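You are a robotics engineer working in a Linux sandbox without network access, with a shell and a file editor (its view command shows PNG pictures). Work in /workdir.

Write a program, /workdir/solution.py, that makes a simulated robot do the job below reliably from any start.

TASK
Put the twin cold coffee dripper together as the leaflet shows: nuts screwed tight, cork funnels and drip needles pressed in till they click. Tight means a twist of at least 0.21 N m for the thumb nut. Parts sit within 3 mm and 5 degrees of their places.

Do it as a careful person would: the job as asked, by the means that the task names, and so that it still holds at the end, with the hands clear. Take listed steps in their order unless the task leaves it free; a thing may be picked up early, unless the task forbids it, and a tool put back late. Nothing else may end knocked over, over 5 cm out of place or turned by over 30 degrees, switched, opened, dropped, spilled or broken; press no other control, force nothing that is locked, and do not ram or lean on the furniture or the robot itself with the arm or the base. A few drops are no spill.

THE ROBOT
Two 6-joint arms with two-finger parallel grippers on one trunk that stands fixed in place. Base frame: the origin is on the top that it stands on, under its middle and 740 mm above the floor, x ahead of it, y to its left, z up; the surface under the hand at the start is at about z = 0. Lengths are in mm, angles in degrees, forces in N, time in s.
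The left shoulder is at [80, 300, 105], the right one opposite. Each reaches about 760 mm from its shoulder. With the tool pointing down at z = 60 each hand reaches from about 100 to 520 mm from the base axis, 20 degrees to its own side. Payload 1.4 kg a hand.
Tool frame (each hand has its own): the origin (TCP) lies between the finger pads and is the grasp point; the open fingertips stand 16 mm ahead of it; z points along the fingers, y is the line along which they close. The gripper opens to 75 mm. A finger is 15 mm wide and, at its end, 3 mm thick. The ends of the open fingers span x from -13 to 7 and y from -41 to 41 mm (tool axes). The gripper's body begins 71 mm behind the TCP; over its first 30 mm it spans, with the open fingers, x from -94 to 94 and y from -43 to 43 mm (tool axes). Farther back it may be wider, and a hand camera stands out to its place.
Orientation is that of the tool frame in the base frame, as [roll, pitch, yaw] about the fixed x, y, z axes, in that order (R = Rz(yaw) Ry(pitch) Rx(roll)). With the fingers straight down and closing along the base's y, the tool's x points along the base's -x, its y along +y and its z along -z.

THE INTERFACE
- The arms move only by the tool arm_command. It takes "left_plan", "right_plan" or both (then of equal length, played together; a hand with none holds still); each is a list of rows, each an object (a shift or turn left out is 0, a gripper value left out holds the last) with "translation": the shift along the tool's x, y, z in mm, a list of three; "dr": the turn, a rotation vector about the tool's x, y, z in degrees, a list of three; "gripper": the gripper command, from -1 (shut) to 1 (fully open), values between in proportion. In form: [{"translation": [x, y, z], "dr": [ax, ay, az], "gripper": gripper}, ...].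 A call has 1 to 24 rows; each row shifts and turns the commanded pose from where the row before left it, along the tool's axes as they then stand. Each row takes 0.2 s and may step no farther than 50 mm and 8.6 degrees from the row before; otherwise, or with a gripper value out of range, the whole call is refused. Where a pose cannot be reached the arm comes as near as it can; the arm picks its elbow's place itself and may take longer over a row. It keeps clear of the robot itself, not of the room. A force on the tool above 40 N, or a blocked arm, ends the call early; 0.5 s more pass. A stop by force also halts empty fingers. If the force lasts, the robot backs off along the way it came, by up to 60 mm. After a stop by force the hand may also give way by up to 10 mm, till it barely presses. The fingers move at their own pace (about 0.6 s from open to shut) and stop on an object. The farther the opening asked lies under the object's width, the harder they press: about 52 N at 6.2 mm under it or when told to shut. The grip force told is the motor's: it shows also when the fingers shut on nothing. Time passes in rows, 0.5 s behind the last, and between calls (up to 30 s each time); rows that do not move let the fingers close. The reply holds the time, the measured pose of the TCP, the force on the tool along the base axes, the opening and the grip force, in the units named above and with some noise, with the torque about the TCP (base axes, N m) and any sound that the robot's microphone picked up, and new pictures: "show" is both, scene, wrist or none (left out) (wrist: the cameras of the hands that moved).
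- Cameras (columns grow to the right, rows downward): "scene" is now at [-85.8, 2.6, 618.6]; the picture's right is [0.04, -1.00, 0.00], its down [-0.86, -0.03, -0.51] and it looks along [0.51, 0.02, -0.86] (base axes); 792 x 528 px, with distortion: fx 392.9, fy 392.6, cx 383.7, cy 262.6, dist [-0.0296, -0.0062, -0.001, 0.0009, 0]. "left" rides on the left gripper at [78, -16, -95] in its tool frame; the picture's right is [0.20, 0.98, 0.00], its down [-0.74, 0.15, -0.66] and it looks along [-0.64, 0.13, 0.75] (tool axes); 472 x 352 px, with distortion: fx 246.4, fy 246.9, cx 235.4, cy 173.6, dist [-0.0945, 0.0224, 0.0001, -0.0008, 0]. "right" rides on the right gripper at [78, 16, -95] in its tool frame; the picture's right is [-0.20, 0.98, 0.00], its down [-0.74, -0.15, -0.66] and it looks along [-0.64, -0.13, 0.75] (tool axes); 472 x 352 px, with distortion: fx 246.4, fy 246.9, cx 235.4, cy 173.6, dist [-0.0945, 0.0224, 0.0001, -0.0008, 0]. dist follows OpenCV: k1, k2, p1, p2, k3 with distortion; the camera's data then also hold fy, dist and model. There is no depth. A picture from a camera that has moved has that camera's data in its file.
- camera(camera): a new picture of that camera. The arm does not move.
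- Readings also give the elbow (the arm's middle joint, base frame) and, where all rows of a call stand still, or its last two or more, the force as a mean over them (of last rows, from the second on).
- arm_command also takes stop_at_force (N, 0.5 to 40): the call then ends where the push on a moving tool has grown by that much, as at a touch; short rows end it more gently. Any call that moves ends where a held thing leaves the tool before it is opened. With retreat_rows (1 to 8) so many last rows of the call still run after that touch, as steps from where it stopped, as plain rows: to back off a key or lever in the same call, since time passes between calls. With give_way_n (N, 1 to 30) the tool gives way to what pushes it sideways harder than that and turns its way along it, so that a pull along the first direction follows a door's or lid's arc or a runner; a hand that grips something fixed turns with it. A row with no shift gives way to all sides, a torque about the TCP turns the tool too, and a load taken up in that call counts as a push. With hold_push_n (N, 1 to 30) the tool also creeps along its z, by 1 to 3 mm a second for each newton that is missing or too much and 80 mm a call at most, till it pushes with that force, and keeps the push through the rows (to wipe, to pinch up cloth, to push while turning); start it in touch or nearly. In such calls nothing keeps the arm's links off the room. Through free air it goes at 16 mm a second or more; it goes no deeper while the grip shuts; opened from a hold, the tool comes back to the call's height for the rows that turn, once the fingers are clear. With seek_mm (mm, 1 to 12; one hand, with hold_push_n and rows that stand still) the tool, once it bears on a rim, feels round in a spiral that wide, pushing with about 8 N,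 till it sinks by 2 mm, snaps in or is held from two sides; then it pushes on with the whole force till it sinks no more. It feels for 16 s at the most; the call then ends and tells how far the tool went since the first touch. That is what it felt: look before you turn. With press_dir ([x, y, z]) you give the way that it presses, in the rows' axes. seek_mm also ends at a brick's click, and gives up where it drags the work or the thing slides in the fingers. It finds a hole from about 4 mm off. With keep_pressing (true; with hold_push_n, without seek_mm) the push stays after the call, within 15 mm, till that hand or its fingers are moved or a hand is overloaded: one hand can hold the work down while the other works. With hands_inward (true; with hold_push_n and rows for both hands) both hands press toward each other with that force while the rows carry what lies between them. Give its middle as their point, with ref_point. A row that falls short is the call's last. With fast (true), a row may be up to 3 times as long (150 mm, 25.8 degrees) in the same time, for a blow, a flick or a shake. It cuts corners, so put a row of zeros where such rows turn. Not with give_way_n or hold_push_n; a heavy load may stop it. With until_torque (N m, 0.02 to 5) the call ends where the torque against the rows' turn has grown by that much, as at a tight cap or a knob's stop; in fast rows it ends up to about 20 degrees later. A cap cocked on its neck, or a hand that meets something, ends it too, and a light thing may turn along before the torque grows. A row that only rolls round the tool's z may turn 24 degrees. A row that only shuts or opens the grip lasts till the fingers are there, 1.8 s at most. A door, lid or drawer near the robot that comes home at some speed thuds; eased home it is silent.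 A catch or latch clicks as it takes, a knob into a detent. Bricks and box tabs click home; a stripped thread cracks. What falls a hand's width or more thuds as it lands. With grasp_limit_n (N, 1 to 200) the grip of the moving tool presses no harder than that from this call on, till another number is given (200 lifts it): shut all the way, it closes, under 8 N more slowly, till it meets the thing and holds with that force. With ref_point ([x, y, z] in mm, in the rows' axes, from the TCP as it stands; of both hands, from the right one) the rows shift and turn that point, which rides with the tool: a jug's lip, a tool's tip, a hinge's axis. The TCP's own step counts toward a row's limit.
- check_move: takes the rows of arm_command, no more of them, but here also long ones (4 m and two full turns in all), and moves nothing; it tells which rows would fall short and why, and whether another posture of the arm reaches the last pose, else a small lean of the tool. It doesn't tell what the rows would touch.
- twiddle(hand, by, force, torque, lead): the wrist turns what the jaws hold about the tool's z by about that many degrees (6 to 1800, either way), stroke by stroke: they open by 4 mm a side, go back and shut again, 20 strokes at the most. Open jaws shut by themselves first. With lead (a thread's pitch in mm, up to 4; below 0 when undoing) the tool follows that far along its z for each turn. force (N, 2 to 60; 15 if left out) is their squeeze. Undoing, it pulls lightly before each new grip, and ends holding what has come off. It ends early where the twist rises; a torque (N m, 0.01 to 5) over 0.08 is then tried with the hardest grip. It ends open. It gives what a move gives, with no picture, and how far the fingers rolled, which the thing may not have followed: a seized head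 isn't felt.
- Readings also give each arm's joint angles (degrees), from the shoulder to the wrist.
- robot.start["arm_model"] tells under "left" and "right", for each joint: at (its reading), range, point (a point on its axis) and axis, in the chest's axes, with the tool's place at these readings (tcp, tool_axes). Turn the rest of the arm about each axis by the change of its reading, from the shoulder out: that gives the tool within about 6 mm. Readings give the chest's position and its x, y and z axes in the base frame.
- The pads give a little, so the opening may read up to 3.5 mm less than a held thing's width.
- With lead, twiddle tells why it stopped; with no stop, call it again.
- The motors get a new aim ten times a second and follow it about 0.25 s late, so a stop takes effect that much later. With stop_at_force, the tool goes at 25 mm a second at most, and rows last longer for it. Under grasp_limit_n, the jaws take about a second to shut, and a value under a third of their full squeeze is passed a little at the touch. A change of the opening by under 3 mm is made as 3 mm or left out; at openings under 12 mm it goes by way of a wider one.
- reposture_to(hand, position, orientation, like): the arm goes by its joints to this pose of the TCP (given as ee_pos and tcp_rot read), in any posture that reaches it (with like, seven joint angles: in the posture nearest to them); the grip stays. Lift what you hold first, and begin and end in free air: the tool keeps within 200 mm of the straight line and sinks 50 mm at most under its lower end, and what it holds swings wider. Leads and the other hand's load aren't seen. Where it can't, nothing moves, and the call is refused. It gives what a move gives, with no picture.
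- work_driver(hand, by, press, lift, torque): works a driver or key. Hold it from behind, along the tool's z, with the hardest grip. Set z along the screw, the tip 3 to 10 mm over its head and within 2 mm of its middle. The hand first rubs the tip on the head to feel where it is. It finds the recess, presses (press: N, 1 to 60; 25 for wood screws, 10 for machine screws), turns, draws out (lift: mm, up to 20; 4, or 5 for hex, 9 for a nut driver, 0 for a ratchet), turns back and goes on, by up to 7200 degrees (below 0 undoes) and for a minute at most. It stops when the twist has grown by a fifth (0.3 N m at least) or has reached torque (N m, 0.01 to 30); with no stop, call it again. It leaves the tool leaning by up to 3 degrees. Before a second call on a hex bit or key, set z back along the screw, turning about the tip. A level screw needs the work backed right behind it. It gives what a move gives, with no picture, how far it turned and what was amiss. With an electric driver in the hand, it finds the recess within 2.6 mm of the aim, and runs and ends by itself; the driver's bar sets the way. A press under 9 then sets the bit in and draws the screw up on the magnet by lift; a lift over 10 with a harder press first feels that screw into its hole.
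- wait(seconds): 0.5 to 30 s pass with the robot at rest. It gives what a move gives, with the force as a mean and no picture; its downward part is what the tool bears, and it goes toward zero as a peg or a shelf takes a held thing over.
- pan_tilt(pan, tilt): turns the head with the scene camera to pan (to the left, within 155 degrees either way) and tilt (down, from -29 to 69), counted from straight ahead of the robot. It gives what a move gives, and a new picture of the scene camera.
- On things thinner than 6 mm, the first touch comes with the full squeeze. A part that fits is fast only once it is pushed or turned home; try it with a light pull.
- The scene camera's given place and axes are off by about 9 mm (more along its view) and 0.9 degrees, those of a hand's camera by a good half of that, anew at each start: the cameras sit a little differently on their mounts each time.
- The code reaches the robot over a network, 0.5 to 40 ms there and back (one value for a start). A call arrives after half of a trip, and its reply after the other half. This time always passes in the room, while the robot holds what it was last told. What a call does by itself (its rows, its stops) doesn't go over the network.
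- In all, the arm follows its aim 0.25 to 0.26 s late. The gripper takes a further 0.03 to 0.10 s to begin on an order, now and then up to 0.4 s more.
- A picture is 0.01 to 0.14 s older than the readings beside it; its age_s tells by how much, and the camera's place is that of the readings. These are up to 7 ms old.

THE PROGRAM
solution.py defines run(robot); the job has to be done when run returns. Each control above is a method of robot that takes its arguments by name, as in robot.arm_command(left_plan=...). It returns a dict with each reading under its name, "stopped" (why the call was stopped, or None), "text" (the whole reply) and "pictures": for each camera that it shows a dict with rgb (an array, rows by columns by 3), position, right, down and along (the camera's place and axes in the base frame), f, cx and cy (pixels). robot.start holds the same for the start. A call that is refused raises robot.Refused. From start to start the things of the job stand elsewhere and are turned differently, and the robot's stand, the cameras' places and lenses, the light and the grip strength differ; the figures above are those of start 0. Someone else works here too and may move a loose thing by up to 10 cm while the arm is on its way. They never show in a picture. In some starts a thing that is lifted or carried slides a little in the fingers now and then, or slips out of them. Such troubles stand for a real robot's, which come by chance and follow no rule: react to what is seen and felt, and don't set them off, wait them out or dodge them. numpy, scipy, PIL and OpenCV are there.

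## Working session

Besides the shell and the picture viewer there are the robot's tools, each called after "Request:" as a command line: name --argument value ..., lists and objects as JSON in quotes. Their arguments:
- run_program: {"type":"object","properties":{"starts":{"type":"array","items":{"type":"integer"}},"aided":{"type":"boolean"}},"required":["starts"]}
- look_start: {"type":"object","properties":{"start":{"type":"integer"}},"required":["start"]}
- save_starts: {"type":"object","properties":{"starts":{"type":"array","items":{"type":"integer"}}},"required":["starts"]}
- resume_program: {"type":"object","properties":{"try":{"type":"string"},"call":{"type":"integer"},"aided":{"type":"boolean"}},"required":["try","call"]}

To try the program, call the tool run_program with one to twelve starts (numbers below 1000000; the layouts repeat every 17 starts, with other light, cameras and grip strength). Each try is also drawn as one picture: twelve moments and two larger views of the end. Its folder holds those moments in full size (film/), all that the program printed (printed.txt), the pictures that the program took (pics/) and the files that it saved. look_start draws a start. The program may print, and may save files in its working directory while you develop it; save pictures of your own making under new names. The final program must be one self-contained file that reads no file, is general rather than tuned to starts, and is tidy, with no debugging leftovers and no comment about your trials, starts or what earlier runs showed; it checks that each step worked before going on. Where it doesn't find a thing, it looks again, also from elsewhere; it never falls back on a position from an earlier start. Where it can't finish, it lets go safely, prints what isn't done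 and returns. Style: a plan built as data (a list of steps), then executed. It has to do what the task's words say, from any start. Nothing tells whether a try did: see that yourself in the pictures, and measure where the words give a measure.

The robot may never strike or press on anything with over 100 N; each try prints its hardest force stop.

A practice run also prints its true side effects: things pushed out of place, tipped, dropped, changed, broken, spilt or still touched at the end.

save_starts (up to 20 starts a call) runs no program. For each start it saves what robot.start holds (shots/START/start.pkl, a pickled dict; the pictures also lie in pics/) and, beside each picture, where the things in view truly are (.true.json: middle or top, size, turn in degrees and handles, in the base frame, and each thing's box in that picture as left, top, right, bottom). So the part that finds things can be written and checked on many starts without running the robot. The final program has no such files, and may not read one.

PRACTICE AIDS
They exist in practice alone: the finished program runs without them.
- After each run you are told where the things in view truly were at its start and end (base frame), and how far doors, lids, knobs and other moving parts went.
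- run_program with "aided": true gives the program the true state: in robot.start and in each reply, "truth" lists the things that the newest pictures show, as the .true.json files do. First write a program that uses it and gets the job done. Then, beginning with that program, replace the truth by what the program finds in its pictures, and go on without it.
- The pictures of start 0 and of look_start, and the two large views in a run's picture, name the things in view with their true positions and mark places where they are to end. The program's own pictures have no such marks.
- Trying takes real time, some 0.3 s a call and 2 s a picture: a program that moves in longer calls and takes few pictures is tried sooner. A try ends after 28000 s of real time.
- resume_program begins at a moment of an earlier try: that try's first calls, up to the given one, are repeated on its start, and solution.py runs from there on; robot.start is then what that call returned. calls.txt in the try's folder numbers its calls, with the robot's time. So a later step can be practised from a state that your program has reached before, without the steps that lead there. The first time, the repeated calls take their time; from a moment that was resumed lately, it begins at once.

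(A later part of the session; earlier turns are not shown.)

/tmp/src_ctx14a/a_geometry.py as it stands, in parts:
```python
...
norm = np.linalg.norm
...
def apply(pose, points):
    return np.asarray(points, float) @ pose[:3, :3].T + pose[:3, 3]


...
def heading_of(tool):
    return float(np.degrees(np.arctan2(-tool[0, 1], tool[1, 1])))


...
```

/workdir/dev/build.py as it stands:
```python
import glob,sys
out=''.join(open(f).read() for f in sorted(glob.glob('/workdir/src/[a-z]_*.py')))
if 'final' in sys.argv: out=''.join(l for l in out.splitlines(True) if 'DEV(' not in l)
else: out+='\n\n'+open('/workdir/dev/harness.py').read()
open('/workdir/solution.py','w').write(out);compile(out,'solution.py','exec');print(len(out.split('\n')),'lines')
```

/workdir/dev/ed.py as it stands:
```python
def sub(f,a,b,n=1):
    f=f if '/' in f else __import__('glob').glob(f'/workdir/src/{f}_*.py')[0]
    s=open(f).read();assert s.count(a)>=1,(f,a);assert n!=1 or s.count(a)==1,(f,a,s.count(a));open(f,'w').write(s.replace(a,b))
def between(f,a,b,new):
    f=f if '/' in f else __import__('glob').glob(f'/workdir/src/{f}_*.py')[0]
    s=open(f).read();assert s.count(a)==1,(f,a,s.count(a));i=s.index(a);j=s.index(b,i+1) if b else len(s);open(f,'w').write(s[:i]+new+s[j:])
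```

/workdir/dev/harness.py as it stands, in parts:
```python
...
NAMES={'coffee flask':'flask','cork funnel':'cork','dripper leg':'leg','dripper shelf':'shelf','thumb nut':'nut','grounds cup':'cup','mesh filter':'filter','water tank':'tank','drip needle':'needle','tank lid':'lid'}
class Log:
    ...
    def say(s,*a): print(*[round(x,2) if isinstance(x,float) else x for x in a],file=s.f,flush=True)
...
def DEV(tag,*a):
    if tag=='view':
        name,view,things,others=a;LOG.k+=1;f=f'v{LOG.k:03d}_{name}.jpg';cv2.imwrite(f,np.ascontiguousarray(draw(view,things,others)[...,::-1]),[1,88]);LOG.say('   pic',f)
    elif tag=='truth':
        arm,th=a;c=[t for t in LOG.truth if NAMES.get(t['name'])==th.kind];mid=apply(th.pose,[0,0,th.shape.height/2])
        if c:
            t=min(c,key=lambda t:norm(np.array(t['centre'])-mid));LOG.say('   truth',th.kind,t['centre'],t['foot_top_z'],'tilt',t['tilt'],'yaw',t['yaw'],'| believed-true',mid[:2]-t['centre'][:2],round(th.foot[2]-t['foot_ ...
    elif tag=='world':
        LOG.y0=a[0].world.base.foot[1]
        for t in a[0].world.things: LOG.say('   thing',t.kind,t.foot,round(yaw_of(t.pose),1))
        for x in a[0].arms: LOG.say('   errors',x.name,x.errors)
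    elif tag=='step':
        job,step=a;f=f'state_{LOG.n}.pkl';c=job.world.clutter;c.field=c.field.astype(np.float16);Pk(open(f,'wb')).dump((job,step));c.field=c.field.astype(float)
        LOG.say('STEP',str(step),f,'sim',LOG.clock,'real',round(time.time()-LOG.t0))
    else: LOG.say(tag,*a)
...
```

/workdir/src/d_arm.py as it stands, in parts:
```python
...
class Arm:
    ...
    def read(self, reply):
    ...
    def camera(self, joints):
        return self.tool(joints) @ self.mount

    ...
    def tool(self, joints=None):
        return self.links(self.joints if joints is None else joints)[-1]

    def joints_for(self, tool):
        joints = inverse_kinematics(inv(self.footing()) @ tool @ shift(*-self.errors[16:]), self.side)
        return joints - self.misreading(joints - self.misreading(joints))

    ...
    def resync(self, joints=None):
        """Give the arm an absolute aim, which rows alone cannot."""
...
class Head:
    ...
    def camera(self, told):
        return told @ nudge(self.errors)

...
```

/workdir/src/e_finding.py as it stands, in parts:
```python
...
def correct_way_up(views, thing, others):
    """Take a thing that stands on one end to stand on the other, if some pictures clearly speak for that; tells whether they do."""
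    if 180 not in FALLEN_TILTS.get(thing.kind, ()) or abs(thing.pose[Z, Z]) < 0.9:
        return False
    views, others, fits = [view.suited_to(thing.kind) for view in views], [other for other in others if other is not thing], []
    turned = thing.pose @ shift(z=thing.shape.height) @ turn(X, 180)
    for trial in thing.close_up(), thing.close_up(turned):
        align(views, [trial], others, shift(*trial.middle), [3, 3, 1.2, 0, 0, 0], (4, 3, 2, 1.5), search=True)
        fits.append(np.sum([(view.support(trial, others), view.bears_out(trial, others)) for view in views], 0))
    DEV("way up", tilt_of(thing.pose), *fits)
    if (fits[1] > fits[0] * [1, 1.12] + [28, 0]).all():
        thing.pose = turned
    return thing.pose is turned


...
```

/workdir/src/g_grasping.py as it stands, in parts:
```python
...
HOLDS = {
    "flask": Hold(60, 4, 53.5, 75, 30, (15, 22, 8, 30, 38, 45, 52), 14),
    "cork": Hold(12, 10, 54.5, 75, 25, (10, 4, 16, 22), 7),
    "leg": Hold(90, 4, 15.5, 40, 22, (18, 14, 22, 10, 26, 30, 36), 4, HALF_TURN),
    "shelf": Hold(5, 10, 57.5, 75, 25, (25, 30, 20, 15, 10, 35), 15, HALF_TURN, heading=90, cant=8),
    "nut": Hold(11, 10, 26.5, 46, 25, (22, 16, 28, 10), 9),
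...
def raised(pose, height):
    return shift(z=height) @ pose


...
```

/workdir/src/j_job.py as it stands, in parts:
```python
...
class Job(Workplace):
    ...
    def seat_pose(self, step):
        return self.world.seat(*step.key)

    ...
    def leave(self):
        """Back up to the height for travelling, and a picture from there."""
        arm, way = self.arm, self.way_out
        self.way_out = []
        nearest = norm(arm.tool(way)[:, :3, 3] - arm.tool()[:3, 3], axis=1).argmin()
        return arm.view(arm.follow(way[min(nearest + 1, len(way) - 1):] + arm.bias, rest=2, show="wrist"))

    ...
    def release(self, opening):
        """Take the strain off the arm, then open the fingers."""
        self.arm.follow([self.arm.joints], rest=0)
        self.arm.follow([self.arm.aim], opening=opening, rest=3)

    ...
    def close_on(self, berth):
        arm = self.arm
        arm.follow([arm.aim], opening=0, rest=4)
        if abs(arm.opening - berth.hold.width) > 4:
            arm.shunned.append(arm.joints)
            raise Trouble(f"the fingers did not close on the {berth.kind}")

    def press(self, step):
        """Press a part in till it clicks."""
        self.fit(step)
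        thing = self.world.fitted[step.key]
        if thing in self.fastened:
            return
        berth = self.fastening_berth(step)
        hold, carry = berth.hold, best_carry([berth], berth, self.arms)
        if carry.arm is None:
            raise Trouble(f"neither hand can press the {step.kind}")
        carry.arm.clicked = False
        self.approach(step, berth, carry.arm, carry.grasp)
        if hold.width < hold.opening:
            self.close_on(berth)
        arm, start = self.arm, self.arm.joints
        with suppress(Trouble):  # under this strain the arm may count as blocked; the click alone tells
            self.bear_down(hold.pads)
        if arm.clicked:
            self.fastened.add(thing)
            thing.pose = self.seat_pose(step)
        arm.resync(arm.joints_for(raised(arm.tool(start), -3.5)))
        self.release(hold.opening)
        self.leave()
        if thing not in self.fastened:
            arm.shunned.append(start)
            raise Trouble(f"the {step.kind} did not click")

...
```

```bash
cd /workdir; python3 - <<'E'
exec(open('/workdir/dev/ed.py').read())
sub('e','fits[0] * [1, 1.12] + [28, 0]','fits[0] * [1, 1.05] + [32, 0]')
E
cat dev/final.py dev/stack.py /tmp/bias.py; python3 dev/final.py 052 054; python3 dev/stack.py 054 2>&1 | tail -45
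```

```text
import glob,re,sys,numpy as np,collections
np.set_printoptions(precision=2,suppress=True,linewidth=200)
Y0=[-30,70,70,270,-80,270,-230,170,70,270,20,-30,70,270,270,170,270]
rows=[]
for f in sorted(sum([glob.glob(f'runs/{p}_start*/log.txt') for p in sys.argv[1:]],[])):
    y0=Y0[int(re.search(r'start(\d+)',f)[1])%17];T=open(f).read();L=T.split('\n')
    fin=[l for l in L if l.startswith('FINAL')]
    if not fin: continue
    fin=eval(fin[0][6:])
    for s,side in((1,'left'),(-1,'right')):
        p={k:np.array(c[:2])-[370,y0+50*s] for k,c,t in fin if abs(c[0]-370)<8 and abs(c[1]-y0-50*s)<8 and c[2]>140}
        if not all(k in p for k in('cup','tank','lid')): continue
        v={}
        for i,l in enumerate(L):
            m=re.match(r'VERIFY \w+ the '+side+r' (cup|tank|lid|needle)',l)
            if m:
                t=next((x for x in L[i+1:i+3] if 'truth' in x),None)
                if t: v[m[1]]=np.array(eval(re.search(r'\[.*?\]',t)[0])[:2])-[370,y0+50*s]
        seg=T[T.rindex(f'STEP press the {side} needle'):];m=re.search(r'softness (\w+) (\S+) (\S+) (\S+)',seg[:seg.index('STEP',5)])
        print(f[5:16],side[0],'placed cup',v.get('cup'),'tank',v.get('tank'),'| final cup',p['cup'],'tank',p['tank'],'lid',p['lid'],m and m.groups())
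        rows.append([*p['cup'],*(p['tank']-p['cup']),*(p['lid']-p['tank']),*p['lid'],*(p['tank']-v['tank'])])
rows=np.array(rows);print('cup, tank-cup, lid-tank, lid, tank moved');print(rows.mean(0));print(rows.std(0))
import glob,re,sys,numpy as np,collections
np.set_printoptions(precision=2,suppress=True,linewidth=200)
Y0=[-30,70,70,270,-80,270,-230,170,70,270,20,-30,70,270,270,170,270]
HOLD={'flask':None,'cork':'flask','leg':None,'shelf':None,'nut':'leg','cup':'shelf','filter':'cup','tank':'cup','needle':'tank','lid':'tank'}
vec=lambda s:[np.array(x.split(),float) for x in re.findall(r'\[([-0-9. e]+)\]',s)]
R=collections.defaultdict(list)
for f in sorted(sum([glob.glob(f'runs/{p}_start*/log.txt') for p in sys.argv[1:]],[])):
    y0=Y0[int(re.search(r'start(\d+)',f)[1])%17];L=open(f).read().split('\n');pos={};head=0;low=[];ih=[];last={}
    for i,l in enumerate(L):
        if l.startswith('bring'): head=float(l.split()[-1]);ih=[]
        if l.startswith('inhand'): ih.append(vec(l)[0])
        if l.startswith('goal'): low=[];goal=vec(l)
        if l.startswith('poise'): po=vec(l)[0]
        if l.startswith('lower'): low.append(vec(l)[0])
        if l.startswith('VERIFY'):
            m=re.match(r'VERIFY \w+ the (left |right |)(\w+)',l);side,kind=m[1].strip(),m[2]
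            t=next((x for x in L[i+1:i+3] if 'truth' in x),None)
            if not t: continue
            c=np.array(eval(re.search(r'\[.*?\]',t)[0]));s={'left':1,'right':-1,'':0}[side]
            d=c[:2]-[370,y0+s*(115 if kind in('leg','nut') else 50)]
            if np.abs(d).max()>6: continue
            pos[kind,side]=d;h=HOLD[kind];hd=np.zeros(2) if h is None else pos.get((h,'' if h=='shelf' else side))
            if hd is None: continue
            a=np.radians(head);M=np.array([[np.cos(a),np.sin(a)],[-np.sin(a),np.cos(a)]])
            bel=low[-1][:2]+(0.5*low[0][:2] if len(low)>1 else 0)
            R[kind].append(dict(abs=M@d,hold=M@hd,rel=M@(d-hd),bel=M@bel,po=M@po[:2],ih=np.mean(ih,0)[:2],ver=M@vec(l)[0][:2],tilt=M@np.array([low[-1][4],-low[-1][3]]),run=f[5:16],side=side,head=head))
for k in ('flask','cup','filter','tank','lid'):
    r=R[k];g=lambda n:np.array([x[n] for x in r]);print(k,len(r))
    for n in ('abs','hold','rel','bel','po','ih','ver','tilt'):
        print('   ',n,'mean',g(n).mean(0),'sd',g(n).std(0),'corr rel',np.array([np.corrcoef(g(n)[:,j],g('rel')[:,j])[0,1] for j in (0,1)]),'corr abs',np.array([np.corrcoef(g(n)[:,j],g('abs')[:,j])[0,1] for j in (0,1)]))
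import glob,re,sys,numpy as np,collections
Y0=[-30,70,70,270,-80,270,-230,170,70,270,20,-30,70,270,270,170,270]
HOLD={'flask':None,'cork':'flask','leg':None,'shelf':None,'nut':'leg','cup':'shelf','filter':'cup','tank':'cup','needle':'tank','lid':'tank'}
A=collections.defaultdict(list);F=collections.defaultdict(list)
for f in sorted(sum([glob.glob(f'runs/{p}_start*/log.txt') for p in sys.argv[1:]],[])):
    y0=Y0[int(re.search(r'start(\d+)',f)[1])%17];L=open(f).read().split('\n');pos={};head=0
    for i,l in enumerate(L):
        if l.startswith('bring'): head=float(l.split()[-1])
        if l.startswith('VERIFY'):
            m=re.match(r'VERIFY \w+ the (left |right |)(\w+)',l);side,kind=m[1].strip(),m[2]
            t=next((x for x in L[i+1:i+3] if 'truth' in x),None)
            if not t: continue
            c=np.array(eval(re.search(r'\[.*?\]',t)[0]));s={'left':1,'right':-1,'':0}[side]
            d=c[:2]-[370,y0+s*(115 if kind in('leg','nut') else 50)]
            if np.abs(d).max()>6: continue
            pos[kind,side]=d;h=HOLD[kind];hd=np.zeros(2) if h is None else pos.get((h,'' if h=='shelf' else side))
            if hd is None: continue
            r=d-hd;a=np.radians(head);A[kind].append([*d,*r,r@[np.cos(a),np.sin(a)],r@[-np.sin(a),np.cos(a)]])
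        if l.startswith('FINAL'):
            for k,c,t in eval(l[6:]):
                if k in HOLD and abs(c[0]-370)<8 and (c[2]>50):
                    dy=c[1]-y0;dy=dy-np.sign(dy)*(0 if k=='shelf' else 115 if k in('leg','nut') else 50)
                    if abs(dy)<8: F[k].append([c[0]-370,dy,np.hypot(c[0]-370,dy)])
np.set_printoptions(precision=2,suppress=True)
for k,v in A.items(): v=np.array(v);print(k,len(v),'abs',v[:,:2].mean(0),'rel',v[:,2:4].mean(0),'along/across',v[:,4:].mean(0),'sd',v[:,4:].std(0))
for k,v in F.items(): v=np.array(v);print('final',k,len(v),v[:,:2].mean(0),v[:,:2].std(0),np.sort(v[:,2])[-6:])
052_start27 l placed cup [-1. -1.] tank [-1. -1.] | final cup [ 0. -1.] tank [-1. -2.] lid [-2. -2.] ('left', '4.89', '49.47', '-79.45')
052_start27 r placed cup [ 1. -1.] tank [-1.  0.] | final cup [0. 0.] tank [0. 1.] lid [1. 1.] ('right', '5.25', '57.69', '89.78')
052_start28 l placed cup [-1. -1.] tank [ 0. -1.] | final cup [ 0. -1.] tank [ 1. -2.] lid [ 1. -1.] ('left', '5.46', '58.33', '-90.59')
052_start28 r placed cup [ 1. -1.] tank [1. 0.] | final cup [1. 0.] tank [1. 1.] lid [1. 1.] ('right', '5.26', '57.54', '80.02')
052_start29 l placed cup [0. 0.] tank [-1.  0.] | final cup [ 1. -1.] tank [ 1. -1.] lid [ 1. -1.] ('left', '4.85', '49.57', '-69.91')
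052_start29 r placed cup [ 1. -1.] tank [ 0. -1.] | final cup [ 1. -1.] tank [ 1. -1.] lid [ 1. -1.] ('left', '5.39', '61.83', '10.1')
052_start31 l placed cup [ 0. -1.] tank [0. 0.] | final cup [ 0. -1.] tank [ 1. -1.] lid [ 1. -1.] ('left', '4.47', '57.84', '-39.75')
052_start31 r placed cup [1. 0.] tank [1. 0.] | final cup [1. 0.] tank [1. 0.] lid [2. 0.] ('left', '4.58', '57.95', '30.32')
052_start32 l placed cup [2. 0.] tank [2. 0.] | final cup [2. 0.] tank [2. 0.] lid [2. 0.] ('left', '4.62', '57.87', '29.39')
052_start32 r placed cup [ 1. -1.] tank [-1.  0.] | final cup [ 1. -1.] tank [ 1. -1.] lid [ 2. -1.] ('left', '4.96', '61.96', '19.25')
052_start33 l placed cup [-1. -1.] tank [ 0. -1.] | final cup [1. 0.] tank [1. 0.] lid [1. 0.] ('left', '4.56', '50.06', '40.02')
052_start33 r placed cup [2. 0.] tank [2. 0.] | final cup [2. 0.] tank [2. 0.] lid [3. 0.] ('left', '4.46', '57.87', '30.09')
052_start34 l placed cup [-1.  0.] tank [ 2. -1.] | final cup [ 1. -1.] tank [ 1. -1.] lid [ 1. -1.] ('left', '5.61', '61.57', '10.17')
052_start34 r placed cup [ 1. -1.] tank [ 1. -1.] | final cup [2. 0.] tank [2. 1.] lid [2. 1.] ('right', '4.81', '49.85', '80.59')
052_start35 l placed cup [1. 0.] tank [0. 1.] | final cup [1. 1.] tank [2. 1.] lid [2. 1.] ('left', '5.1', '61.77', '19.86')
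052_start35 r placed cup [2. 0.] tank [ 0. -1.] | final cup [ 1. -1.] tank [ 1. -1.] lid [ 1. -2.] ('left', '5.63', '61.67', '9.99')
054_start47 l placed cup [-1. -1.] tank [ 0. -1.] | final cup [ 0. -1.] tank [1. 0.] lid [1. 0.] ('left', '4.6', '49.97', '40.65')
054_start47 r placed cup [1. 1.] tank [1. 1.] | final cup [2. 0.] tank [2. 1.] lid [2. 1.] ('left', '4.54', '57.82', '30.45')
054_start48 l placed cup [-2.  0.] tank [-2.  0.] | final cup [-2.  0.] tank [-1.  0.] lid [-1.  0.] ('left', '4.4', '57.9', '-40.45')
054_start48 r placed cup [0. 0.] tank [0. 0.] | final cup [1. 0.] tank [2. 0.] lid [2. 0.] ('left', '4.54', '57.69', '29.97')
054_start50 l placed cup [-1.  0.] tank [-2.  0.] | final cup [0. 0.] tank [0. 1.] lid [0. 1.] ('left', '4.56', '49.56', '39.33')
054_start50 r placed cup [1. 1.] tank [-1.  1.] | final cup [1. 1.] tank [1. 1.] lid [1. 1.] ('left', '4.45', '57.66', '29.23')
054_start52 l placed cup [1. 0.] tank [0. 1.] | final cup [1. 1.] tank [1. 1.] lid [1. 1.] ('left', '5.04', '61.58', '20.08')
054_start52 r placed cup [1. 0.] tank [ 0. -1.] | final cup [1. 0.] tank [ 1. -1.] lid [ 1. -1.] ('left', '5.6', '61.61', '10.22')
054_start53 l placed cup [-1.  0.] tank [-1. -1.] | final cup [0. 0.] tank [0. 0.] lid [0. 1.] ('left', '4.96', '61.75', '19.66')
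054_start53 r placed cup [1. 0.] tank [0. 0.] | final cup [2. 0.] tank [2. 0.] lid [2. 1.] ('left', '5.54', '61.58', '9.8')
054_start54 l placed cup [ 1. -1.] tank [ 1. -1.] | final cup [ 1. -1.] tank [2. 0.] lid [2. 0.] ('left', '4.52', '50.11', '40.79')
054_start54 r placed cup [ 0. -1.] tank [ 0. -1.] | final cup [ 0. -2.] tank [ 1. -2.] lid [ 0. -3.] ('left', '4.62', '49.87', '-49.2')
054_start55 l placed cup [-1. -1.] tank [0. 0.] | final cup [0. 0.] tank [0. 0.] lid [0. 1.] ('right', '5.42', '61.75', '-9.69')
054_start55 r placed cup [ 1. -1.] tank [0. 0.] | final cup [1. 0.] tank [1. 1.] lid [1. 1.] ('right', '4.69', '49.81', '69.77')
054_start56 l placed cup [0. 0.] tank [0. 0.] | final cup [ 1. -1.] tank [ 1. -1.] lid [ 2. -1.] ('left', '4.56', '58.07', '-40.17')
054_start56 r placed cup [1. 0.] tank [0. 0.] | final cup [ 1. -1.] tank [ 2. -1.] lid [ 1. -1.] ('left', '4.53', '58.1', '-60.26')
cup, tank-cup, lid-tank, lid, tank moved
[ 0.78 -0.34  0.25  0.16  0.06  0.06  1.09 -0.12  1.    0.06]
[0.82 0.69 0.5  0.57 0.5  0.43 0.98 1.08 0.75 0.79]
flask 20
    abs mean [0.18 0.28] sd [0.94 0.56] corr rel [1. 1.] corr abs [1. 1.]
    hold mean [0. 0.] sd [0. 0.] corr rel [nan nan] corr abs [nan nan]
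    rel mean [0.18 0.28] sd [0.94 0.56] corr rel [1. 1.] corr abs [1. 1.]
    bel mean [-0.84  0.08] sd [0.99 0.26] corr rel [ 0.21 -0.48] corr abs [ 0.21 -0.48]
    po mean [-0.23  0.05] sd [0.37 0.29] corr rel [-0.58  0.04] corr abs [-0.58  0.04]
    ih mean [1.14 0.07] sd [1.16 0.16] corr rel [0.18 0.31] corr abs [0.18 0.31]
    ver mean [-0.45 -0.69] sd [0.85 1.4 ] corr rel [ 0.42 -0.15] corr abs [ 0.42 -0.15]
    tilt mean [ 0.04 -0.03] sd [0.21 0.11] corr rel [-0.1   0.32] corr abs [-0.1   0.32]
cup 16
    abs mean [0.11 0.11] sd [1.   0.64] corr rel [0.73 0.6 ] corr abs [1. 1.]
    hold mean [ 0.35 -0.04] sd [0.75 0.67] corr rel [-0.4  -0.65] corr abs [0.33 0.22]
    rel mean [-0.23  0.15] sd [1.03 0.82] corr rel [1. 1.] corr abs [0.73 0.6 ]
    bel mean [1.07 0.06] sd [0.57 0.5 ] corr rel [0.45 0.26] corr abs [0.37 0.32]
    po mean [-0.14  0.01] sd [0.41 0.48] corr rel [0.65 0.28] corr abs [0.61 0.52]
    ih mean [0.48 0.02] sd [0.71 0.13] corr rel [0.01 0.23] corr abs [ 0.23 -0.16]
    ver mean [0.58 0.26] sd [0.8  0.94] corr rel [-0.02  0.32] corr abs [0.12 0.64]
    tilt mean [-0.18  0.04] sd [0.19 0.12] corr rel [-0.42  0.3 ] corr abs [-0.24  0.54]
filter 16
    abs mean [ 0.81 -0.16] sd [0.82 0.95] corr rel [0.61 0.57] corr abs [1. 1.]
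    hold mean [ 0.1 -0.3] sd [0.85 0.78] corr rel [-0.65 -0.03] corr abs [0.22 0.81]
    rel mean [0.71 0.14] sd [1.05 0.56] corr rel [1. 1.] corr abs [0.61 0.57]
    bel mean [0.61 0.15] sd [0.66 0.38] corr rel [0.16 0.62] corr abs [0.5  0.34]
    po mean [-0.04  0.03] sd [0.46 0.42] corr rel [-0.2   0.23] corr abs [-0.22 -0.26]
    ih mean [0.51 0.02] sd [0.94 0.09] corr rel [ 0.29 -0.05] corr abs [0.59 0.24]
    ver mean [0.84 0.57] sd [0.54 1.45] corr rel [0.32 0.15] corr abs [-0.15 -0.02]
    tilt mean [-0.25  0.01] sd [0.18 0.13] corr rel [ 0.44 -0.12] corr abs [0.3  0.28]
tank 16
    abs mean [-0.28 -0.13] sd [0.81 0.7 ] corr rel [0.32 0.37] corr abs [1. 1.]
    hold mean [ 0.08 -0.06] sd [1.   0.66] corr rel [-0.64 -0.13] corr abs [0.53 0.87]
    rel mean [-0.37 -0.07] sd [0.9  0.35] corr rel [1. 1.] corr abs [0.32 0.37]
    bel mean [ 1.31 -0.14] sd [1.38 0.48] corr rel [-0.33  0.1 ] corr abs [-0.51 -0.07]
    po mean [-0.13  0.12] sd [0.46 0.36] corr rel [-0.11  0.56] corr abs [-0.51  0.64]
    ih mean [-0.86 -0.01] sd [1.34 0.16] corr rel [0.39 0.06] corr abs [ 0.61 -0.05]
    ver mean [-0.68 -1.24] sd [2.06 3.36] corr rel [0.36 0.67] corr abs [0.05 0.51]
    tilt mean [-0.34  0.07] sd [0.35 0.14] corr rel [0.16 0.36] corr abs [0.1  0.01]
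lid 16
    abs mean [0.96 0.  ] sd [0.83 1.15] corr rel [0.45 0.75] corr abs [1. 1.]
    hold mean [-0.21 -0.12] sd [0.77 0.77] corr rel [-0.29 -0.21] corr abs [0.73 0.48]
    rel mean [1.18 0.12] sd [0.59 1.03] corr rel [1. 1.] corr abs [0.45 0.75]
    bel mean [ 0.14 -0.04] sd [0.31 0.26] corr rel [0.47 0.06] corr abs [0.56 0.05]
    po mean [-0.26  0.09] sd [0.41 0.32] corr rel [ 0.22 -0.46] corr abs [-0.11 -0.38]
    ih mean [1.44 0.04] sd [0.44 0.07] corr rel [-0.24 -0.02] corr abs [ 0.04 -0.1 ]
    ver mean [-0.26 -0.03] sd [0.62 0.52] corr rel [-0.06 -0.17] corr abs [ 0.18 -0.13]
    tilt mean [-0.28  0.02] sd [0.27 0.16] corr rel [ 0.22 -0.28] corr abs [ 0.09 -0.22]
```

```bash
cd /workdir; python3 - <<'E'
exec(open('/workdir/dev/ed.py').read())
sub('j','''        if hold.width < hold.opening:
            self.close_on(berth)
        arm, start = self.arm, self.arm.joints
''','''        DEV("stack", self, step, "open")
        if hold.width < hold.opening:
            self.close_on(berth)
        arm, start = self.arm, self.arm.joints
        DEV("stack", self, step, "shut")
''')
sub('j','''        arm.resync(arm.joints_for(raised(arm.tool(start), -3.5)))
        self.release(hold.opening)
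        self.leave()
''','''        DEV("stack", self, step, "click")
        arm.resync(arm.joints_for(raised(arm.tool(start), -3.5)))
        DEV("stack", self, step, "relax")
        self.release(hold.opening)
        DEV("stack", self, step, "free")
        self.leave()
''')
s=open('/workdir/dev/harness.py').read()
s=s.replace("    elif tag=='world':","""    elif tag=='stack':
        job,step,label=a
        if step.kind=='needle':
            arm=job.arm;LOG.camera(camera=arm.name);p=job.seat_pose(step)[:2,3]
            LOG.say('STACK',step.place,label,round(heading_of(arm.tool())),apply(arm.tool(),HOLDS['needle'].pads).round(2).tolist(),[(NAMES[t['name']],t['centre'],t['tilt']) for t in LOG.truth if NAMES.get(t['name']) in('needle','tank','cup') and norm(np.array(t['centre'][:2])-p)<25])
    elif tag=='world':""")
open('/workdir/dev/harness.py','w').write(s)
E
echo "{}" > dev/conf.txt; python3 dev/build.py
```

```text
2601 lines
```

Request:
run_program --starts '[57,58,59,60,61,62,63,64,65,66]' --aided true

```text
start 57: the program ran to its end; ended at 1041 s after 517 calls; force stops 0; side effects: none; picture: runs/058_start57/film.png
truly, at the start (base frame, mm): dripper shelf middle [245.0, -230.0, 17.0], turned -90.0 degrees; dripper leg middle [490.0, -180.0, 76.0], turned -90.0 degrees; coffee flask middle [292.0, 150.0, 36.0], turned -19.0 degrees; grounds cup middle [287.0, 54.0, 34.0], turned 3.0 degrees; mesh filter middle [122.0, -179.0, 30.0], turned -45.0 degrees; water tank middle [461.0, 97.0, 48.0], turned 34.0 degrees; tank lid middle [436.0, -18.0, 8.0], turned 61.0 degrees; dripper leg middle [490.0, -280.0, 76.0], turned -90.0 degrees; coffee flask middle [103.0, -520.0, 36.0], turned 21.0 degrees; grounds cup middle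 [463.0, -528.0, 34.0], turned 37.0 degrees; mesh filter middle [488.0, -447.0, 30.0], turned 82.0 degrees; water tank middle [633.0, -538.0, 48.0], turned -132.0 degrees; tank lid middle [487.0, -371.0, 8.0], turned 97.0 degrees; cork funnel middle [145.0, 115.0, 8.0], turned -126.0 degrees; thumb nut middle [157.0, -28.0, 8.0], turned 179.0 degrees; drip needle middle [230.0, -417.0, 52.0], turned 90.0 degrees
truly, at the end (base frame, mm): dripper shelf middle [370.0, -231.0, 131.0], turned -90.0 degrees; dripper leg middle [370.0, -345.0, 80.0], turned -91.0 degrees; coffee flask middle [370.0, -280.0, 55.0], turned -58.0 degrees; grounds cup middle [371.0, -281.0, 152.0], turned -57.0 degrees; mesh filter middle [372.0, -281.0, 170.0], turned -83.0 degrees; water tank middle [371.0, -180.0, 226.0], turned -25.0 degrees; tank lid middle [371.0, -180.0, 275.0], turned 99.0 degrees; dripper leg middle [370.0, -115.0, 80.0], turned -91.0 degrees; coffee flask middle [371.0, -180.0, 55.0], turned 122.0 degrees; grounds cup middle [371.0, -180.0, 152.0], turned 88.0 degrees; mesh filter middle [372.0, -180.0, 170.0], turned 113.0 degrees; water tank middle [371.0, -282.0, 226.0], turned -108.0 degrees; tank lid middle [371.0, -282.0, 275.0], turned 37.0 degrees; cork funnel middle [371.0, -180.0, 92.0], turned 164.0 degrees; thumb nut middle [370.0, -345.0, 144.0], turned 43.0 degrees; drip needle middle [371.0, -282.0, 256.0], turned 150.0 degrees

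start 58: the program ran to its end; ended at 1188 s after 590 calls; force stops 0; side effects: none; picture: runs/058_start58/film.png
truly, at the start (base frame, mm): dripper shelf middle [245.0, 170.0, 17.0], turned -90.0 degrees; dripper leg middle [490.0, 220.0, 76.0], turned -90.0 degrees; coffee flask middle [111.0, 459.0, 36.0], turned 148.0 degrees; grounds cup middle [402.0, 452.0, 34.0], turned -92.0 degrees; mesh filter middle [487.0, 507.0, 30.0], turned 83.0 degrees; water tank middle [610.0, 484.0, 48.0], turned 108.0 degrees; tank lid middle [248.0, 519.0, 8.0], turned -70.0 degrees; dripper leg middle [490.0, 120.0, 76.0], turned -90.0 degrees; coffee flask middle [310.0, -138.0, 36.0], turned 141.0 degrees; grounds cup middle [160.0, -147.0, 34.0], turned 167.0 degrees; mesh filter middle [467.0, -51.0, 30.0], turned 96.0 degrees; water tank middle [540.0, -157.0, 48.0], turned 34.0 degrees; tank lid middle [475.0, 33.0, 8.0], turned 93.0 degrees; cork funnel middle [363.0, 374.0, 8.0], turned 101.0 degrees; thumb nut middle [157.0, 307.0, 8.0], turned 148.0 degrees; drip needle middle [230.0, -17.0, 52.0], turned 90.0 degrees
truly, at the end (base frame, mm): dripper shelf middle [370.0, 169.0, 131.0], turned -90.0 degrees; dripper leg middle [370.0, 55.0, 80.0], turned -90.0 degrees; coffee flask middle [370.0, 220.0, 55.0], turned 28.0 degrees; grounds cup middle [371.0, 118.0, 152.0], turned 159.0 degrees; water tank middle [371.0, 118.0, 226.0], turned 97.0 degrees; tank lid middle [372.0, 220.0, 275.0], turned -141.0 degrees; dripper leg middle [370.0, 285.0, 80.0], turned -90.0 degrees; coffee flask middle [371.0, 120.0, 55.0], turned -157.0 degrees; grounds cup middle [371.0, 220.0, 152.0], turned -123.0 degrees; water tank middle [372.0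, 220.0, 226.0], turned 66.0 degrees; tank lid middle [372.0, 118.0, 275.0], turned 63.0 degrees; cork funnel middle [371.0, 120.0, 92.0], turned 76.0 degrees; thumb nut middle [370.0, 55.0, 144.0], turned -179.0 degrees; drip needle middle [372.0, 220.0, 256.0], turned 154.0 degrees; cork funnel middle [370.0, 220.0, 92.0], turned -35.0 degrees; thumb nut middle [370.0, 285.0, 144.0], turned -45.0 degrees

start 59: the program ran to its end; ended at 1171 s after 571 calls; force stops 0; side effects: none; picture: runs/058_start59/film.png
truly, at the start (base frame, mm): dripper shelf middle [245.0, 70.0, 17.0], turned -90.0 degrees; dripper leg middle [490.0, 120.0, 76.0], turned -90.0 degrees; coffee flask middle [494.0, 335.0, 36.0], turned -150.0 degrees; grounds cup middle [478.0, 220.0, 34.0], turned -31.0 degrees; water tank middle [340.0, 349.0, 48.0], turned -116.0 degrees; tank lid middle [607.0, 354.0, 8.0], turned -65.0 degrees; dripper leg middle [490.0, 20.0, 76.0], turned -90.0 degrees; coffee flask middle [320.0, -175.0, 36.0], turned -175.0 degrees; grounds cup middle [159.0, 2.0, 34.0], turned -91.0 degrees; mesh filter middle [625.0, -208.0, 30.0], turned 83.0 degrees; water tank middle [73.0, -97.0, 48.0], turned 117.0 degrees; tank lid middle [445.0, -148.0, 8.0], turned 92.0 degrees; thumb nut middle [66.0, 131.0, 8.0], turned -29.0 degrees; drip needle middle [230.0, -117.0, 52.0], turned 90.0 degrees; cork funnel middle [488.0, -245.0, 8.0], turned 125.0 degrees; thumb nut middle [172.0, 68.0, 8.0], turned -61.0 degrees
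truly, at the end (base frame, mm): dripper shelf middle [370.0, 70.0, 131.0], turned -89.0 degrees; dripper leg middle [370.0, 185.0, 80.0], turned -90.0 degrees; coffee flask middle [370.0, 20.0, 55.0], turned 78.0 degrees; grounds cup middle [371.0, 119.0, 152.0], turned -41.0 degrees; water tank middle [371.0, 119.0, 226.0], turned -174.0 degrees; tank lid middle [370.0, 19.0, 275.0], turned -85.0 degrees; dripper leg middle [370.0, -45.0, 80.0], turned -90.0 degrees; coffee flask middle [369.0, 120.0, 55.0], turned -145.0 degrees; grounds cup middle [371.0, 19.0, 152.0], turned -60.0 degrees; water tank middle [371.0, 19.0, 226.0], turned -160.0 degrees; tank lid middle [371.0, 120.0, 275.0], turned 74.0 degrees; cork funnel middle [369.0, 120.0, 92.0], turned -105.0 degrees; thumb nut middle [370.0, -45.0, 144.0], turned -54.0 degrees; drip needle middle [371.0, 119.0, 256.0], turned 125.0 degrees; cork funnel middle [370.0, 20.0, 92.0], turned 146.0 degrees; thumb nut middle [370.0, 185.0, 144.0], turned -22.0 degrees

start 60: the program ran to its end; ended at 1041 s after 519 calls; force stops 0; side effects: none; picture: runs/058_start60/film.png
truly, at the start (base frame, mm): dripper shelf middle [245.0, 270.0, 17.0], turned -90.0 degrees; dripper leg middle [490.0, 320.0, 76.0], turned -90.0 degrees; coffee flask middle [485.0, 500.0, 36.0], turned -78.0 degrees; grounds cup middle [130.0, 560.0, 34.0], turned 94.0 degrees; mesh filter middle [490.0, 402.0, 30.0], turned 72.0 degrees; water tank middle [337.0, 571.0, 48.0], turned -70.0 degrees; tank lid middle [628.0, 606.0, 8.0], turned -56.0 degrees; dripper leg middle [490.0, 220.0, 76.0], turned -90.0 degrees; coffee flask middle [313.0, 47.0, 36.0], turned 12.0 degrees; grounds cup middle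 [587.0, 3.0, 34.0], turned -97.0 degrees; mesh filter middle [472.0, 146.0, 30.0], turned 153.0 degrees; water tank middle [494.0, -27.0, 48.0], turned -59.0 degrees; tank lid middle [464.0, 66.0, 8.0], turned 7.0 degrees; cork funnel middle [325.0, 473.0, 8.0], turned 128.0 degrees; thumb nut middle [218.0, 483.0, 8.0], turned -111.0 degrees; drip needle middle [230.0, 83.0, 52.0], turned 90.0 degrees
truly, at the end (base frame, mm): dripper shelf middle [370.0, 269.0, 131.0], turned -90.0 degrees; dripper leg middle [370.0, 385.0, 80.0], turned -90.0 degrees; coffee flask middle [371.0, 320.0, 55.0], turned -68.0 degrees; grounds cup middle [371.0, 319.0, 152.0], turned 24.0 degrees; water tank middle [372.0, 320.0, 226.0], turned -110.0 degrees; tank lid middle [372.0, 219.0, 275.0], turned -77.0 degrees; dripper leg middle [370.0, 154.0, 80.0], turned -90.0 degrees; coffee flask middle [370.0, 219.0, 55.0], turned 42.0 degrees; grounds cup middle [372.0, 219.0, 152.0], turned -87.0 degrees; water tank middle [372.0, 219.0, 226.0], turned -29.0 degrees; tank lid middle [372.0, 320.0, 275.0], turned 27.0 degrees; cork funnel middle [371.0, 320.0, 92.0], turned 178.0 degrees; thumb nut middle [370.0, 385.0, 144.0], turned 156.0 degrees; drip needle middle [372.0, 320.0, 256.0], turned 168.0 degrees; cork funnel middle [370.0, 219.0, 92.0], turned 31.0 degrees; thumb nut middle [370.0, 154.0, 144.0], turned -139.0 degrees

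start 61: the program ran to its end; ended at 1265 s after 599 calls; force stops 0; side effects: none; picture: runs/058_start61/film.png
truly, at the start (base frame, mm): dripper shelf middle [245.0, 20.0, 17.0], turned -90.0 degrees; dripper leg middle [490.0, 70.0, 76.0], turned -90.0 degrees; coffee flask middle [260.0, 315.0, 36.0], turned -119.0 degrees; grounds cup middle [348.0, 271.0, 34.0], turned -67.0 degrees; mesh filter middle [131.0, 164.0, 30.0], turned -144.0 degrees; water tank middle [609.0, 327.0, 48.0], turned -33.0 degrees; tank lid middle [491.0, 266.0, 8.0], turned 89.0 degrees; dripper leg middle [490.0, -30.0, 76.0], turned -90.0 degrees; coffee flask middle [292.0, -273.0, 36.0], turned 155.0 degrees; grounds cup middle [382.0, -276.0, 34.0], turned 5.0 degrees; mesh filter middle [165.0, -211.0, 30.0], turned -17.0 degrees; water tank middle [498.0, -263.0, 48.0], turned 155.0 degrees; tank lid middle [639.0, -257.0, 8.0], turned -95.0 degrees; cork funnel middle [151.0, -7.0, 8.0], turned 86.0 degrees; thumb nut middle [186.0, 318.0, 8.0], turned -141.0 degrees; drip needle middle [230.0, -167.0, 52.0], turned 90.0 degrees
truly, at the end (base frame, mm): dripper shelf middle [370.0, 20.0, 131.0], turned -89.0 degrees; dripper leg middle [370.0, 135.0, 80.0], turned -90.0 degrees; coffee flask middle [371.0, 70.0, 55.0], turned 171.0 degrees; grounds cup middle [371.0, -29.0, 152.0], turned -117.0 degrees; water tank middle [372.0, -29.0, 226.0], turned -94.0 degrees; tank lid middle [371.0, 70.0, 275.0], turned 69.0 degrees; dripper leg middle [370.0, -95.0, 80.0], turned -91.0 degrees; coffee flask middle [371.0, -30.0, 55.0], turned -174.0 degrees; grounds cup middle [370.0, 69.0, 152.0], turned 56.0 degrees; water tank middle [371.0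, 69.0, 226.0], turned -165.0 degrees; tank lid middle [372.0, -29.0, 275.0], turned -75.0 degrees; cork funnel middle [371.0, 70.0, 92.0], turned 52.0 degrees; thumb nut middle [370.0, -95.0, 144.0], turned 4.0 degrees; drip needle middle [371.0, 69.0, 256.0], turned 119.0 degrees; cork funnel middle [371.0, -30.0, 92.0], turned -150.0 degrees; thumb nut middle [370.0, 135.0, 144.0], turned -78.0 degrees

start 62: the program ran to its end; ended at 1256 s after 589 calls; force stops 0; side effects: none; picture: runs/058_start62/film.png
truly, at the start (base frame, mm): dripper shelf middle [245.0, -30.0, 17.0], turned -90.0 degrees; dripper leg middle [490.0, 20.0, 76.0], turned -90.0 degrees; coffee flask middle [279.0, 182.0, 36.0], turned 114.0 degrees; grounds cup middle [477.0, 263.0, 34.0], turned -100.0 degrees; mesh filter middle [117.0, 0.0, 30.0], turned -94.0 degrees; water tank middle [248.0, 361.0, 48.0], turned -39.0 degrees; tank lid middle [479.0, 155.0, 8.0], turned 102.0 degrees; dripper leg middle [490.0, -80.0, 76.0], turned -90.0 degrees; coffee flask middle [463.0, -242.0, 36.0], turned -105.0 degrees; grounds cup middle [49.0, -126.0, 34.0], turned -123.0 degrees; mesh filter middle [157.0, -202.0, 30.0], turned 9.0 degrees; water tank middle [519.0, -340.0, 48.0], turned -102.0 degrees; tank lid middle [390.0, -329.0, 8.0], turned -72.0 degrees; cork funnel middle [117.0, 117.0, 8.0], turned -144.0 degrees; thumb nut middle [412.0, 285.0, 8.0], turned -70.0 degrees; drip needle middle [230.0, -217.0, 52.0], turned 90.0 degrees
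truly, at the end (base frame, mm): dripper shelf middle [370.0, -30.0, 131.0], turned -89.0 degrees; dripper leg middle [370.0, -145.0, 80.0], turned -91.0 degrees; coffee flask middle [371.0, -79.0, 55.0], turned 95.0 degrees; grounds cup middle [371.0, 20.0, 152.0], turned 152.0 degrees; water tank middle [370.0, 20.0, 226.0], turned -128.0 degrees; tank lid middle [370.0, 20.0, 275.0], turned 81.0 degrees; dripper leg middle [370.0, 85.0, 80.0], turned -90.0 degrees; coffee flask middle [371.0, 20.0, 55.0], turned -77.0 degrees; grounds cup middle [372.0, -80.0, 152.0], turned -22.0 degrees; water tank middle [372.0, -79.0, 226.0], turned -50.0 degrees; tank lid middle [372.0, -79.0, 275.0], turned -46.0 degrees; cork funnel middle [371.0, 20.0, 92.0], turned -175.0 degrees; thumb nut middle [370.0, -145.0, 144.0], turned 6.0 degrees; drip needle middle [370.0, 20.0, 256.0], turned 120.0 degrees; cork funnel middle [371.0, -79.0, 92.0], turned 113.0 degrees; thumb nut middle [370.0, 85.0, 144.0], turned -161.0 degrees

start 63: the program ran to its end; ended at 1141 s after 565 calls; force stops 0; side effects: none; picture: runs/058_start63/film.png
truly, at the start (base frame, mm): dripper shelf middle [245.0, 70.0, 17.0], turned -90.0 degrees; dripper leg middle [490.0, 120.0, 76.0], turned -90.0 degrees; coffee flask middle [532.0, 351.0, 36.0], turned -130.0 degrees; grounds cup middle [207.0, 459.0, 34.0], turned -34.0 degrees; mesh filter middle [406.0, 339.0, 30.0], turned -125.0 degrees; water tank middle [568.0, 444.0, 48.0], turned -60.0 degrees; tank lid middle [481.0, 196.0, 8.0], turned -70.0 degrees; dripper leg middle [490.0, 20.0, 76.0], turned -90.0 degrees; coffee flask middle [400.0, -132.0, 36.0], turned 75.0 degrees; grounds cup middle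 [508.0, -236.0, 34.0], turned -15.0 degrees; mesh filter middle [106.0, -88.0, 30.0], turned -176.0 degrees; water tank middle [414.0, -224.0, 48.0], turned 160.0 degrees; tank lid middle [159.0, -193.0, 8.0], turned 148.0 degrees; cork funnel middle [161.0, 258.0, 8.0], turned -64.0 degrees; thumb nut middle [158.0, 170.0, 8.0], turned 134.0 degrees; drip needle middle [230.0, -117.0, 52.0], turned 90.0 degrees
truly, at the end (base frame, mm): dripper shelf middle [370.0, 69.0, 131.0], turned -90.0 degrees; dripper leg middle [370.0, 185.0, 80.0], turned -90.0 degrees; coffee flask middle [372.0, 120.0, 55.0], turned -180.0 degrees; grounds cup middle [369.0, 119.0, 152.0], turned -134.0 degrees; water tank middle [370.0, 118.0, 226.0], turned -159.0 degrees; tank lid middle [372.0, 19.0, 275.0], turned -21.0 degrees; dripper leg middle [370.0, -45.0, 80.0], turned -91.0 degrees; coffee flask middle [371.0, 20.0, 55.0], turned 115.0 degrees; grounds cup middle [371.0, 19.0, 152.0], turned 54.0 degrees; water tank middle [371.0, 19.0, 226.0], turned -150.0 degrees; tank lid middle [369.0, 119.0, 275.0], turned -132.0 degrees; cork funnel middle [371.0, 20.0, 92.0], turned -114.0 degrees; thumb nut middle [370.0, -45.0, 144.0], turned -171.0 degrees; drip needle middle [370.0, 118.0, 256.0], turned 128.0 degrees; cork funnel middle [372.0, 120.0, 92.0], turned 62.0 degrees; thumb nut middle [370.0, 185.0, 144.0], turned -143.0 degrees

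start 64: the program ran to its end; ended at 1245 s after 658 calls; force stops 0; side effects: none; picture: runs/058_start64/film.png
truly, at the start (base frame, mm): dripper shelf middle [245.0, 270.0, 17.0], turned -90.0 degrees; dripper leg middle [490.0, 320.0, 76.0], turned -90.0 degrees; coffee flask middle [191.0, 646.0, 36.0], turned -82.0 degrees; grounds cup middle [421.0, 526.0, 34.0], turned -170.0 degrees; mesh filter middle [296.0, 523.0, 30.0], turned -8.0 degrees; water tank middle [513.0, 605.0, 48.0], turned -169.0 degrees; tank lid middle [480.0, 399.0, 8.0], turned 105.0 degrees; dripper leg middle [490.0, 220.0, 76.0], turned -90.0 degrees; coffee flask middle [100.0, 83.0, 36.0], turned -38.0 degrees; grounds cup middle [136.0, 177.0, 34.0], turned 80.0 degrees; mesh filter middle [385.0, 53.0, 30.0], turned -177.0 degrees; water tank middle [607.0, -58.0, 48.0], turned 0.0 degrees; tank lid middle [505.0, -26.0, 8.0], turned -97.0 degrees; cork funnel middle [78.0, 484.0, 8.0], turned 118.0 degrees; thumb nut middle [156.0, 384.0, 8.0], turned 158.0 degrees; drip needle middle [230.0, 83.0, 52.0], turned 90.0 degrees
truly, at the end (base frame, mm): dripper shelf middle [370.0, 270.0, 131.0], turned -90.0 degrees; dripper leg middle [370.0, 385.0, 80.0], turned -90.0 degrees; coffee flask middle [371.0, 321.0, 55.0], turned -152.0 degrees; grounds cup middle [370.0, 320.0, 152.0], turned 160.0 degrees; water tank middle [370.0, 321.0, 227.0], turned 100.0 degrees; tank lid middle [371.0, 220.0, 275.0], turned 165.0 degrees; dripper leg middle [370.0, 156.0, 80.0], turned -90.0 degrees; coffee flask middle [371.0, 220.0, 55.0], turned 30.0 degrees; grounds cup middle [371.0, 220.0, 152.0], turned 100.0 degrees; water tank middle [371.0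, 220.0, 227.0], turned 20.0 degrees; tank lid middle [371.0, 320.0, 275.0], turned -47.0 degrees; cork funnel middle [371.0, 220.0, 92.0], turned -1.0 degrees; thumb nut middle [370.0, 157.0, 144.0], turned 75.0 degrees; drip needle middle [370.0, 321.0, 256.0], turned 132.0 degrees; cork funnel middle [371.0, 321.0, 92.0], turned 118.0 degrees; thumb nut middle [370.0, 385.0, 144.0], turned -130.0 degrees

start 65: the program ran to its end; ended at 607 s after 279 calls; force stops 0; side effects: none; picture: runs/058_start65/film.png
truly, at the start (base frame, mm): dripper shelf middle [245.0, 270.0, 17.0], turned -90.0 degrees; dripper leg middle [490.0, 320.0, 76.0], turned -90.0 degrees; coffee flask middle [321.0, 595.0, 36.0], turned 24.0 degrees; grounds cup middle [472.0, 596.0, 34.0], turned 162.0 degrees; mesh filter middle [253.0, 502.0, 30.0], turned 87.0 degrees; water tank middle [588.0, 541.0, 48.0], turned 108.0 degrees; tank lid middle [409.0, 469.0, 8.0], turned 70.0 degrees; dripper leg middle [490.0, 220.0, 76.0], turned -90.0 degrees; coffee flask middle [364.0, 56.0, 36.0], turned 1.0 degrees; grounds cup middle [343.0, -46.0, 34.0], turned -60.0 degrees; mesh filter middle [489.0, 141.0, 30.0], turned -91.0 degrees; water tank middle [451.0, 63.0, 48.0], turned -82.0 degrees; tank lid middle [149.0, -10.0, 8.0], turned 108.0 degrees; cork funnel middle [75.0, 496.0, 8.0], turned -133.0 degrees; thumb nut middle [308.0, 456.0, 8.0], turned 174.0 degrees; drip needle middle [230.0, 83.0, 52.0], turned 90.0 degrees
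truly, at the end (base frame, mm): dripper shelf middle [370.0, 270.0, 131.0], turned -89.0 degrees; dripper leg middle [370.0, 385.0, 80.0], turned -91.0 degrees; coffee flask middle [370.0, 221.0, 55.0], turned -46.0 degrees; grounds cup middle [472.0, 596.0, 34.0], turned 162.0 degrees; mesh filter middle [253.0, 502.0, 30.0], turned 87.0 degrees; water tank middle [588.0, 541.0, 48.0], turned 108.0 degrees; tank lid middle [409.0, 469.0, 8.0], turned 70.0 degrees; dripper leg middle [370.0, 155.0, 80.0], turned -90.0 degrees; coffee flask middle [371.0, 319.0, 55.0], turned 22.0 degrees; grounds cup middle [343.0, -46.0, 34.0], turned -60.0 degrees; mesh filter middle [489.0, 141.0, 30.0], turned -91.0 degrees; water tank middle [451.0, 63.0, 48.0], turned -82.0 degrees; tank lid middle [149.0, -10.0, 8.0], turned 108.0 degrees; cork funnel middle [371.0, 319.0, 92.0], turned 137.0 degrees; thumb nut middle [370.0, 385.0, 144.0], turned 152.0 degrees; drip needle middle [230.0, 83.0, 52.0], turned 90.0 degrees
Stopped, because the right arm fell short. Not done: fit the right nut, tighten the right nut, fit the left cup, fit the right cup, fit the left filter, fit the right filter, fit the left tank, fit the right tank, fit the left needle, press the left needle, fit the right needle, press the right needle, fit the left lid, fit the right lid.

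start 66: the program ran to its end; ended at 1138 s after 544 calls; force stops 0; side effects: none; picture: runs/058_start66/film.png
truly, at the start (base frame, mm): dripper shelf middle [245.0, 170.0, 17.0], turned -90.0 degrees; dripper leg middle [490.0, 220.0, 76.0], turned -90.0 degrees; coffee flask middle [185.0, 427.0, 36.0], turned -37.0 degrees; grounds cup middle [514.0, 551.0, 34.0], turned -114.0 degrees; mesh filter middle [266.0, 544.0, 30.0], turned 178.0 degrees; water tank middle [304.0, 373.0, 48.0], turned 159.0 degrees; tank lid middle [548.0, 437.0, 8.0], turned 160.0 degrees; dripper leg middle [490.0, 120.0, 76.0], turned -90.0 degrees; coffee flask middle [54.0, 100.0, 36.0], turned 1.0 degrees; grounds cup middle [368.0, -137.0, 34.0], turned 44.0 degrees; mesh filter middle [479.0, -15.0, 30.0], turned -82.0 degrees; water tank middle [553.0, -165.0, 48.0], turned 84.0 degrees; tank lid middle [352.0, -40.0, 8.0], turned -127.0 degrees; cork funnel middle [452.0, 442.0, 8.0], turned 168.0 degrees; thumb nut middle [166.0, 264.0, 8.0], turned 162.0 degrees; drip needle middle [230.0, -17.0, 52.0], turned 90.0 degrees
truly, at the end (base frame, mm): dripper shelf middle [370.0, 170.0, 131.0], turned -89.0 degrees; dripper leg middle [370.0, 285.0, 80.0], turned -91.0 degrees; coffee flask middle [371.0, 220.0, 55.0], turned -106.0 degrees; grounds cup middle [372.0, 120.0, 152.0], turned 136.0 degrees; water tank middle [371.0, 219.0, 226.0], turned 130.0 degrees; tank lid middle [370.0, 219.0, 275.0], turned 148.0 degrees; dripper leg middle [370.0, 55.0, 80.0], turned -90.0 degrees; coffee flask middle [369.0, 120.0, 55.0], turned 101.0 degrees; grounds cup middle [370.0, 220.0, 152.0], turned 86.0 degrees; water tank middle [372.0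, 121.0, 226.0], turned 115.0 degrees; tank lid middle [371.0, 121.0, 275.0], turned 173.0 degrees; cork funnel middle [371.0, 220.0, 92.0], turned 139.0 degrees; thumb nut middle [370.0, 56.0, 144.0], turned 136.0 degrees; drip needle middle [371.0, 219.0, 256.0], turned 139.0 degrees; cork funnel middle [369.0, 120.0, 92.0], turned 112.0 degrees; thumb nut middle [370.0, 285.0, 144.0], turned -142.0 degrees
```

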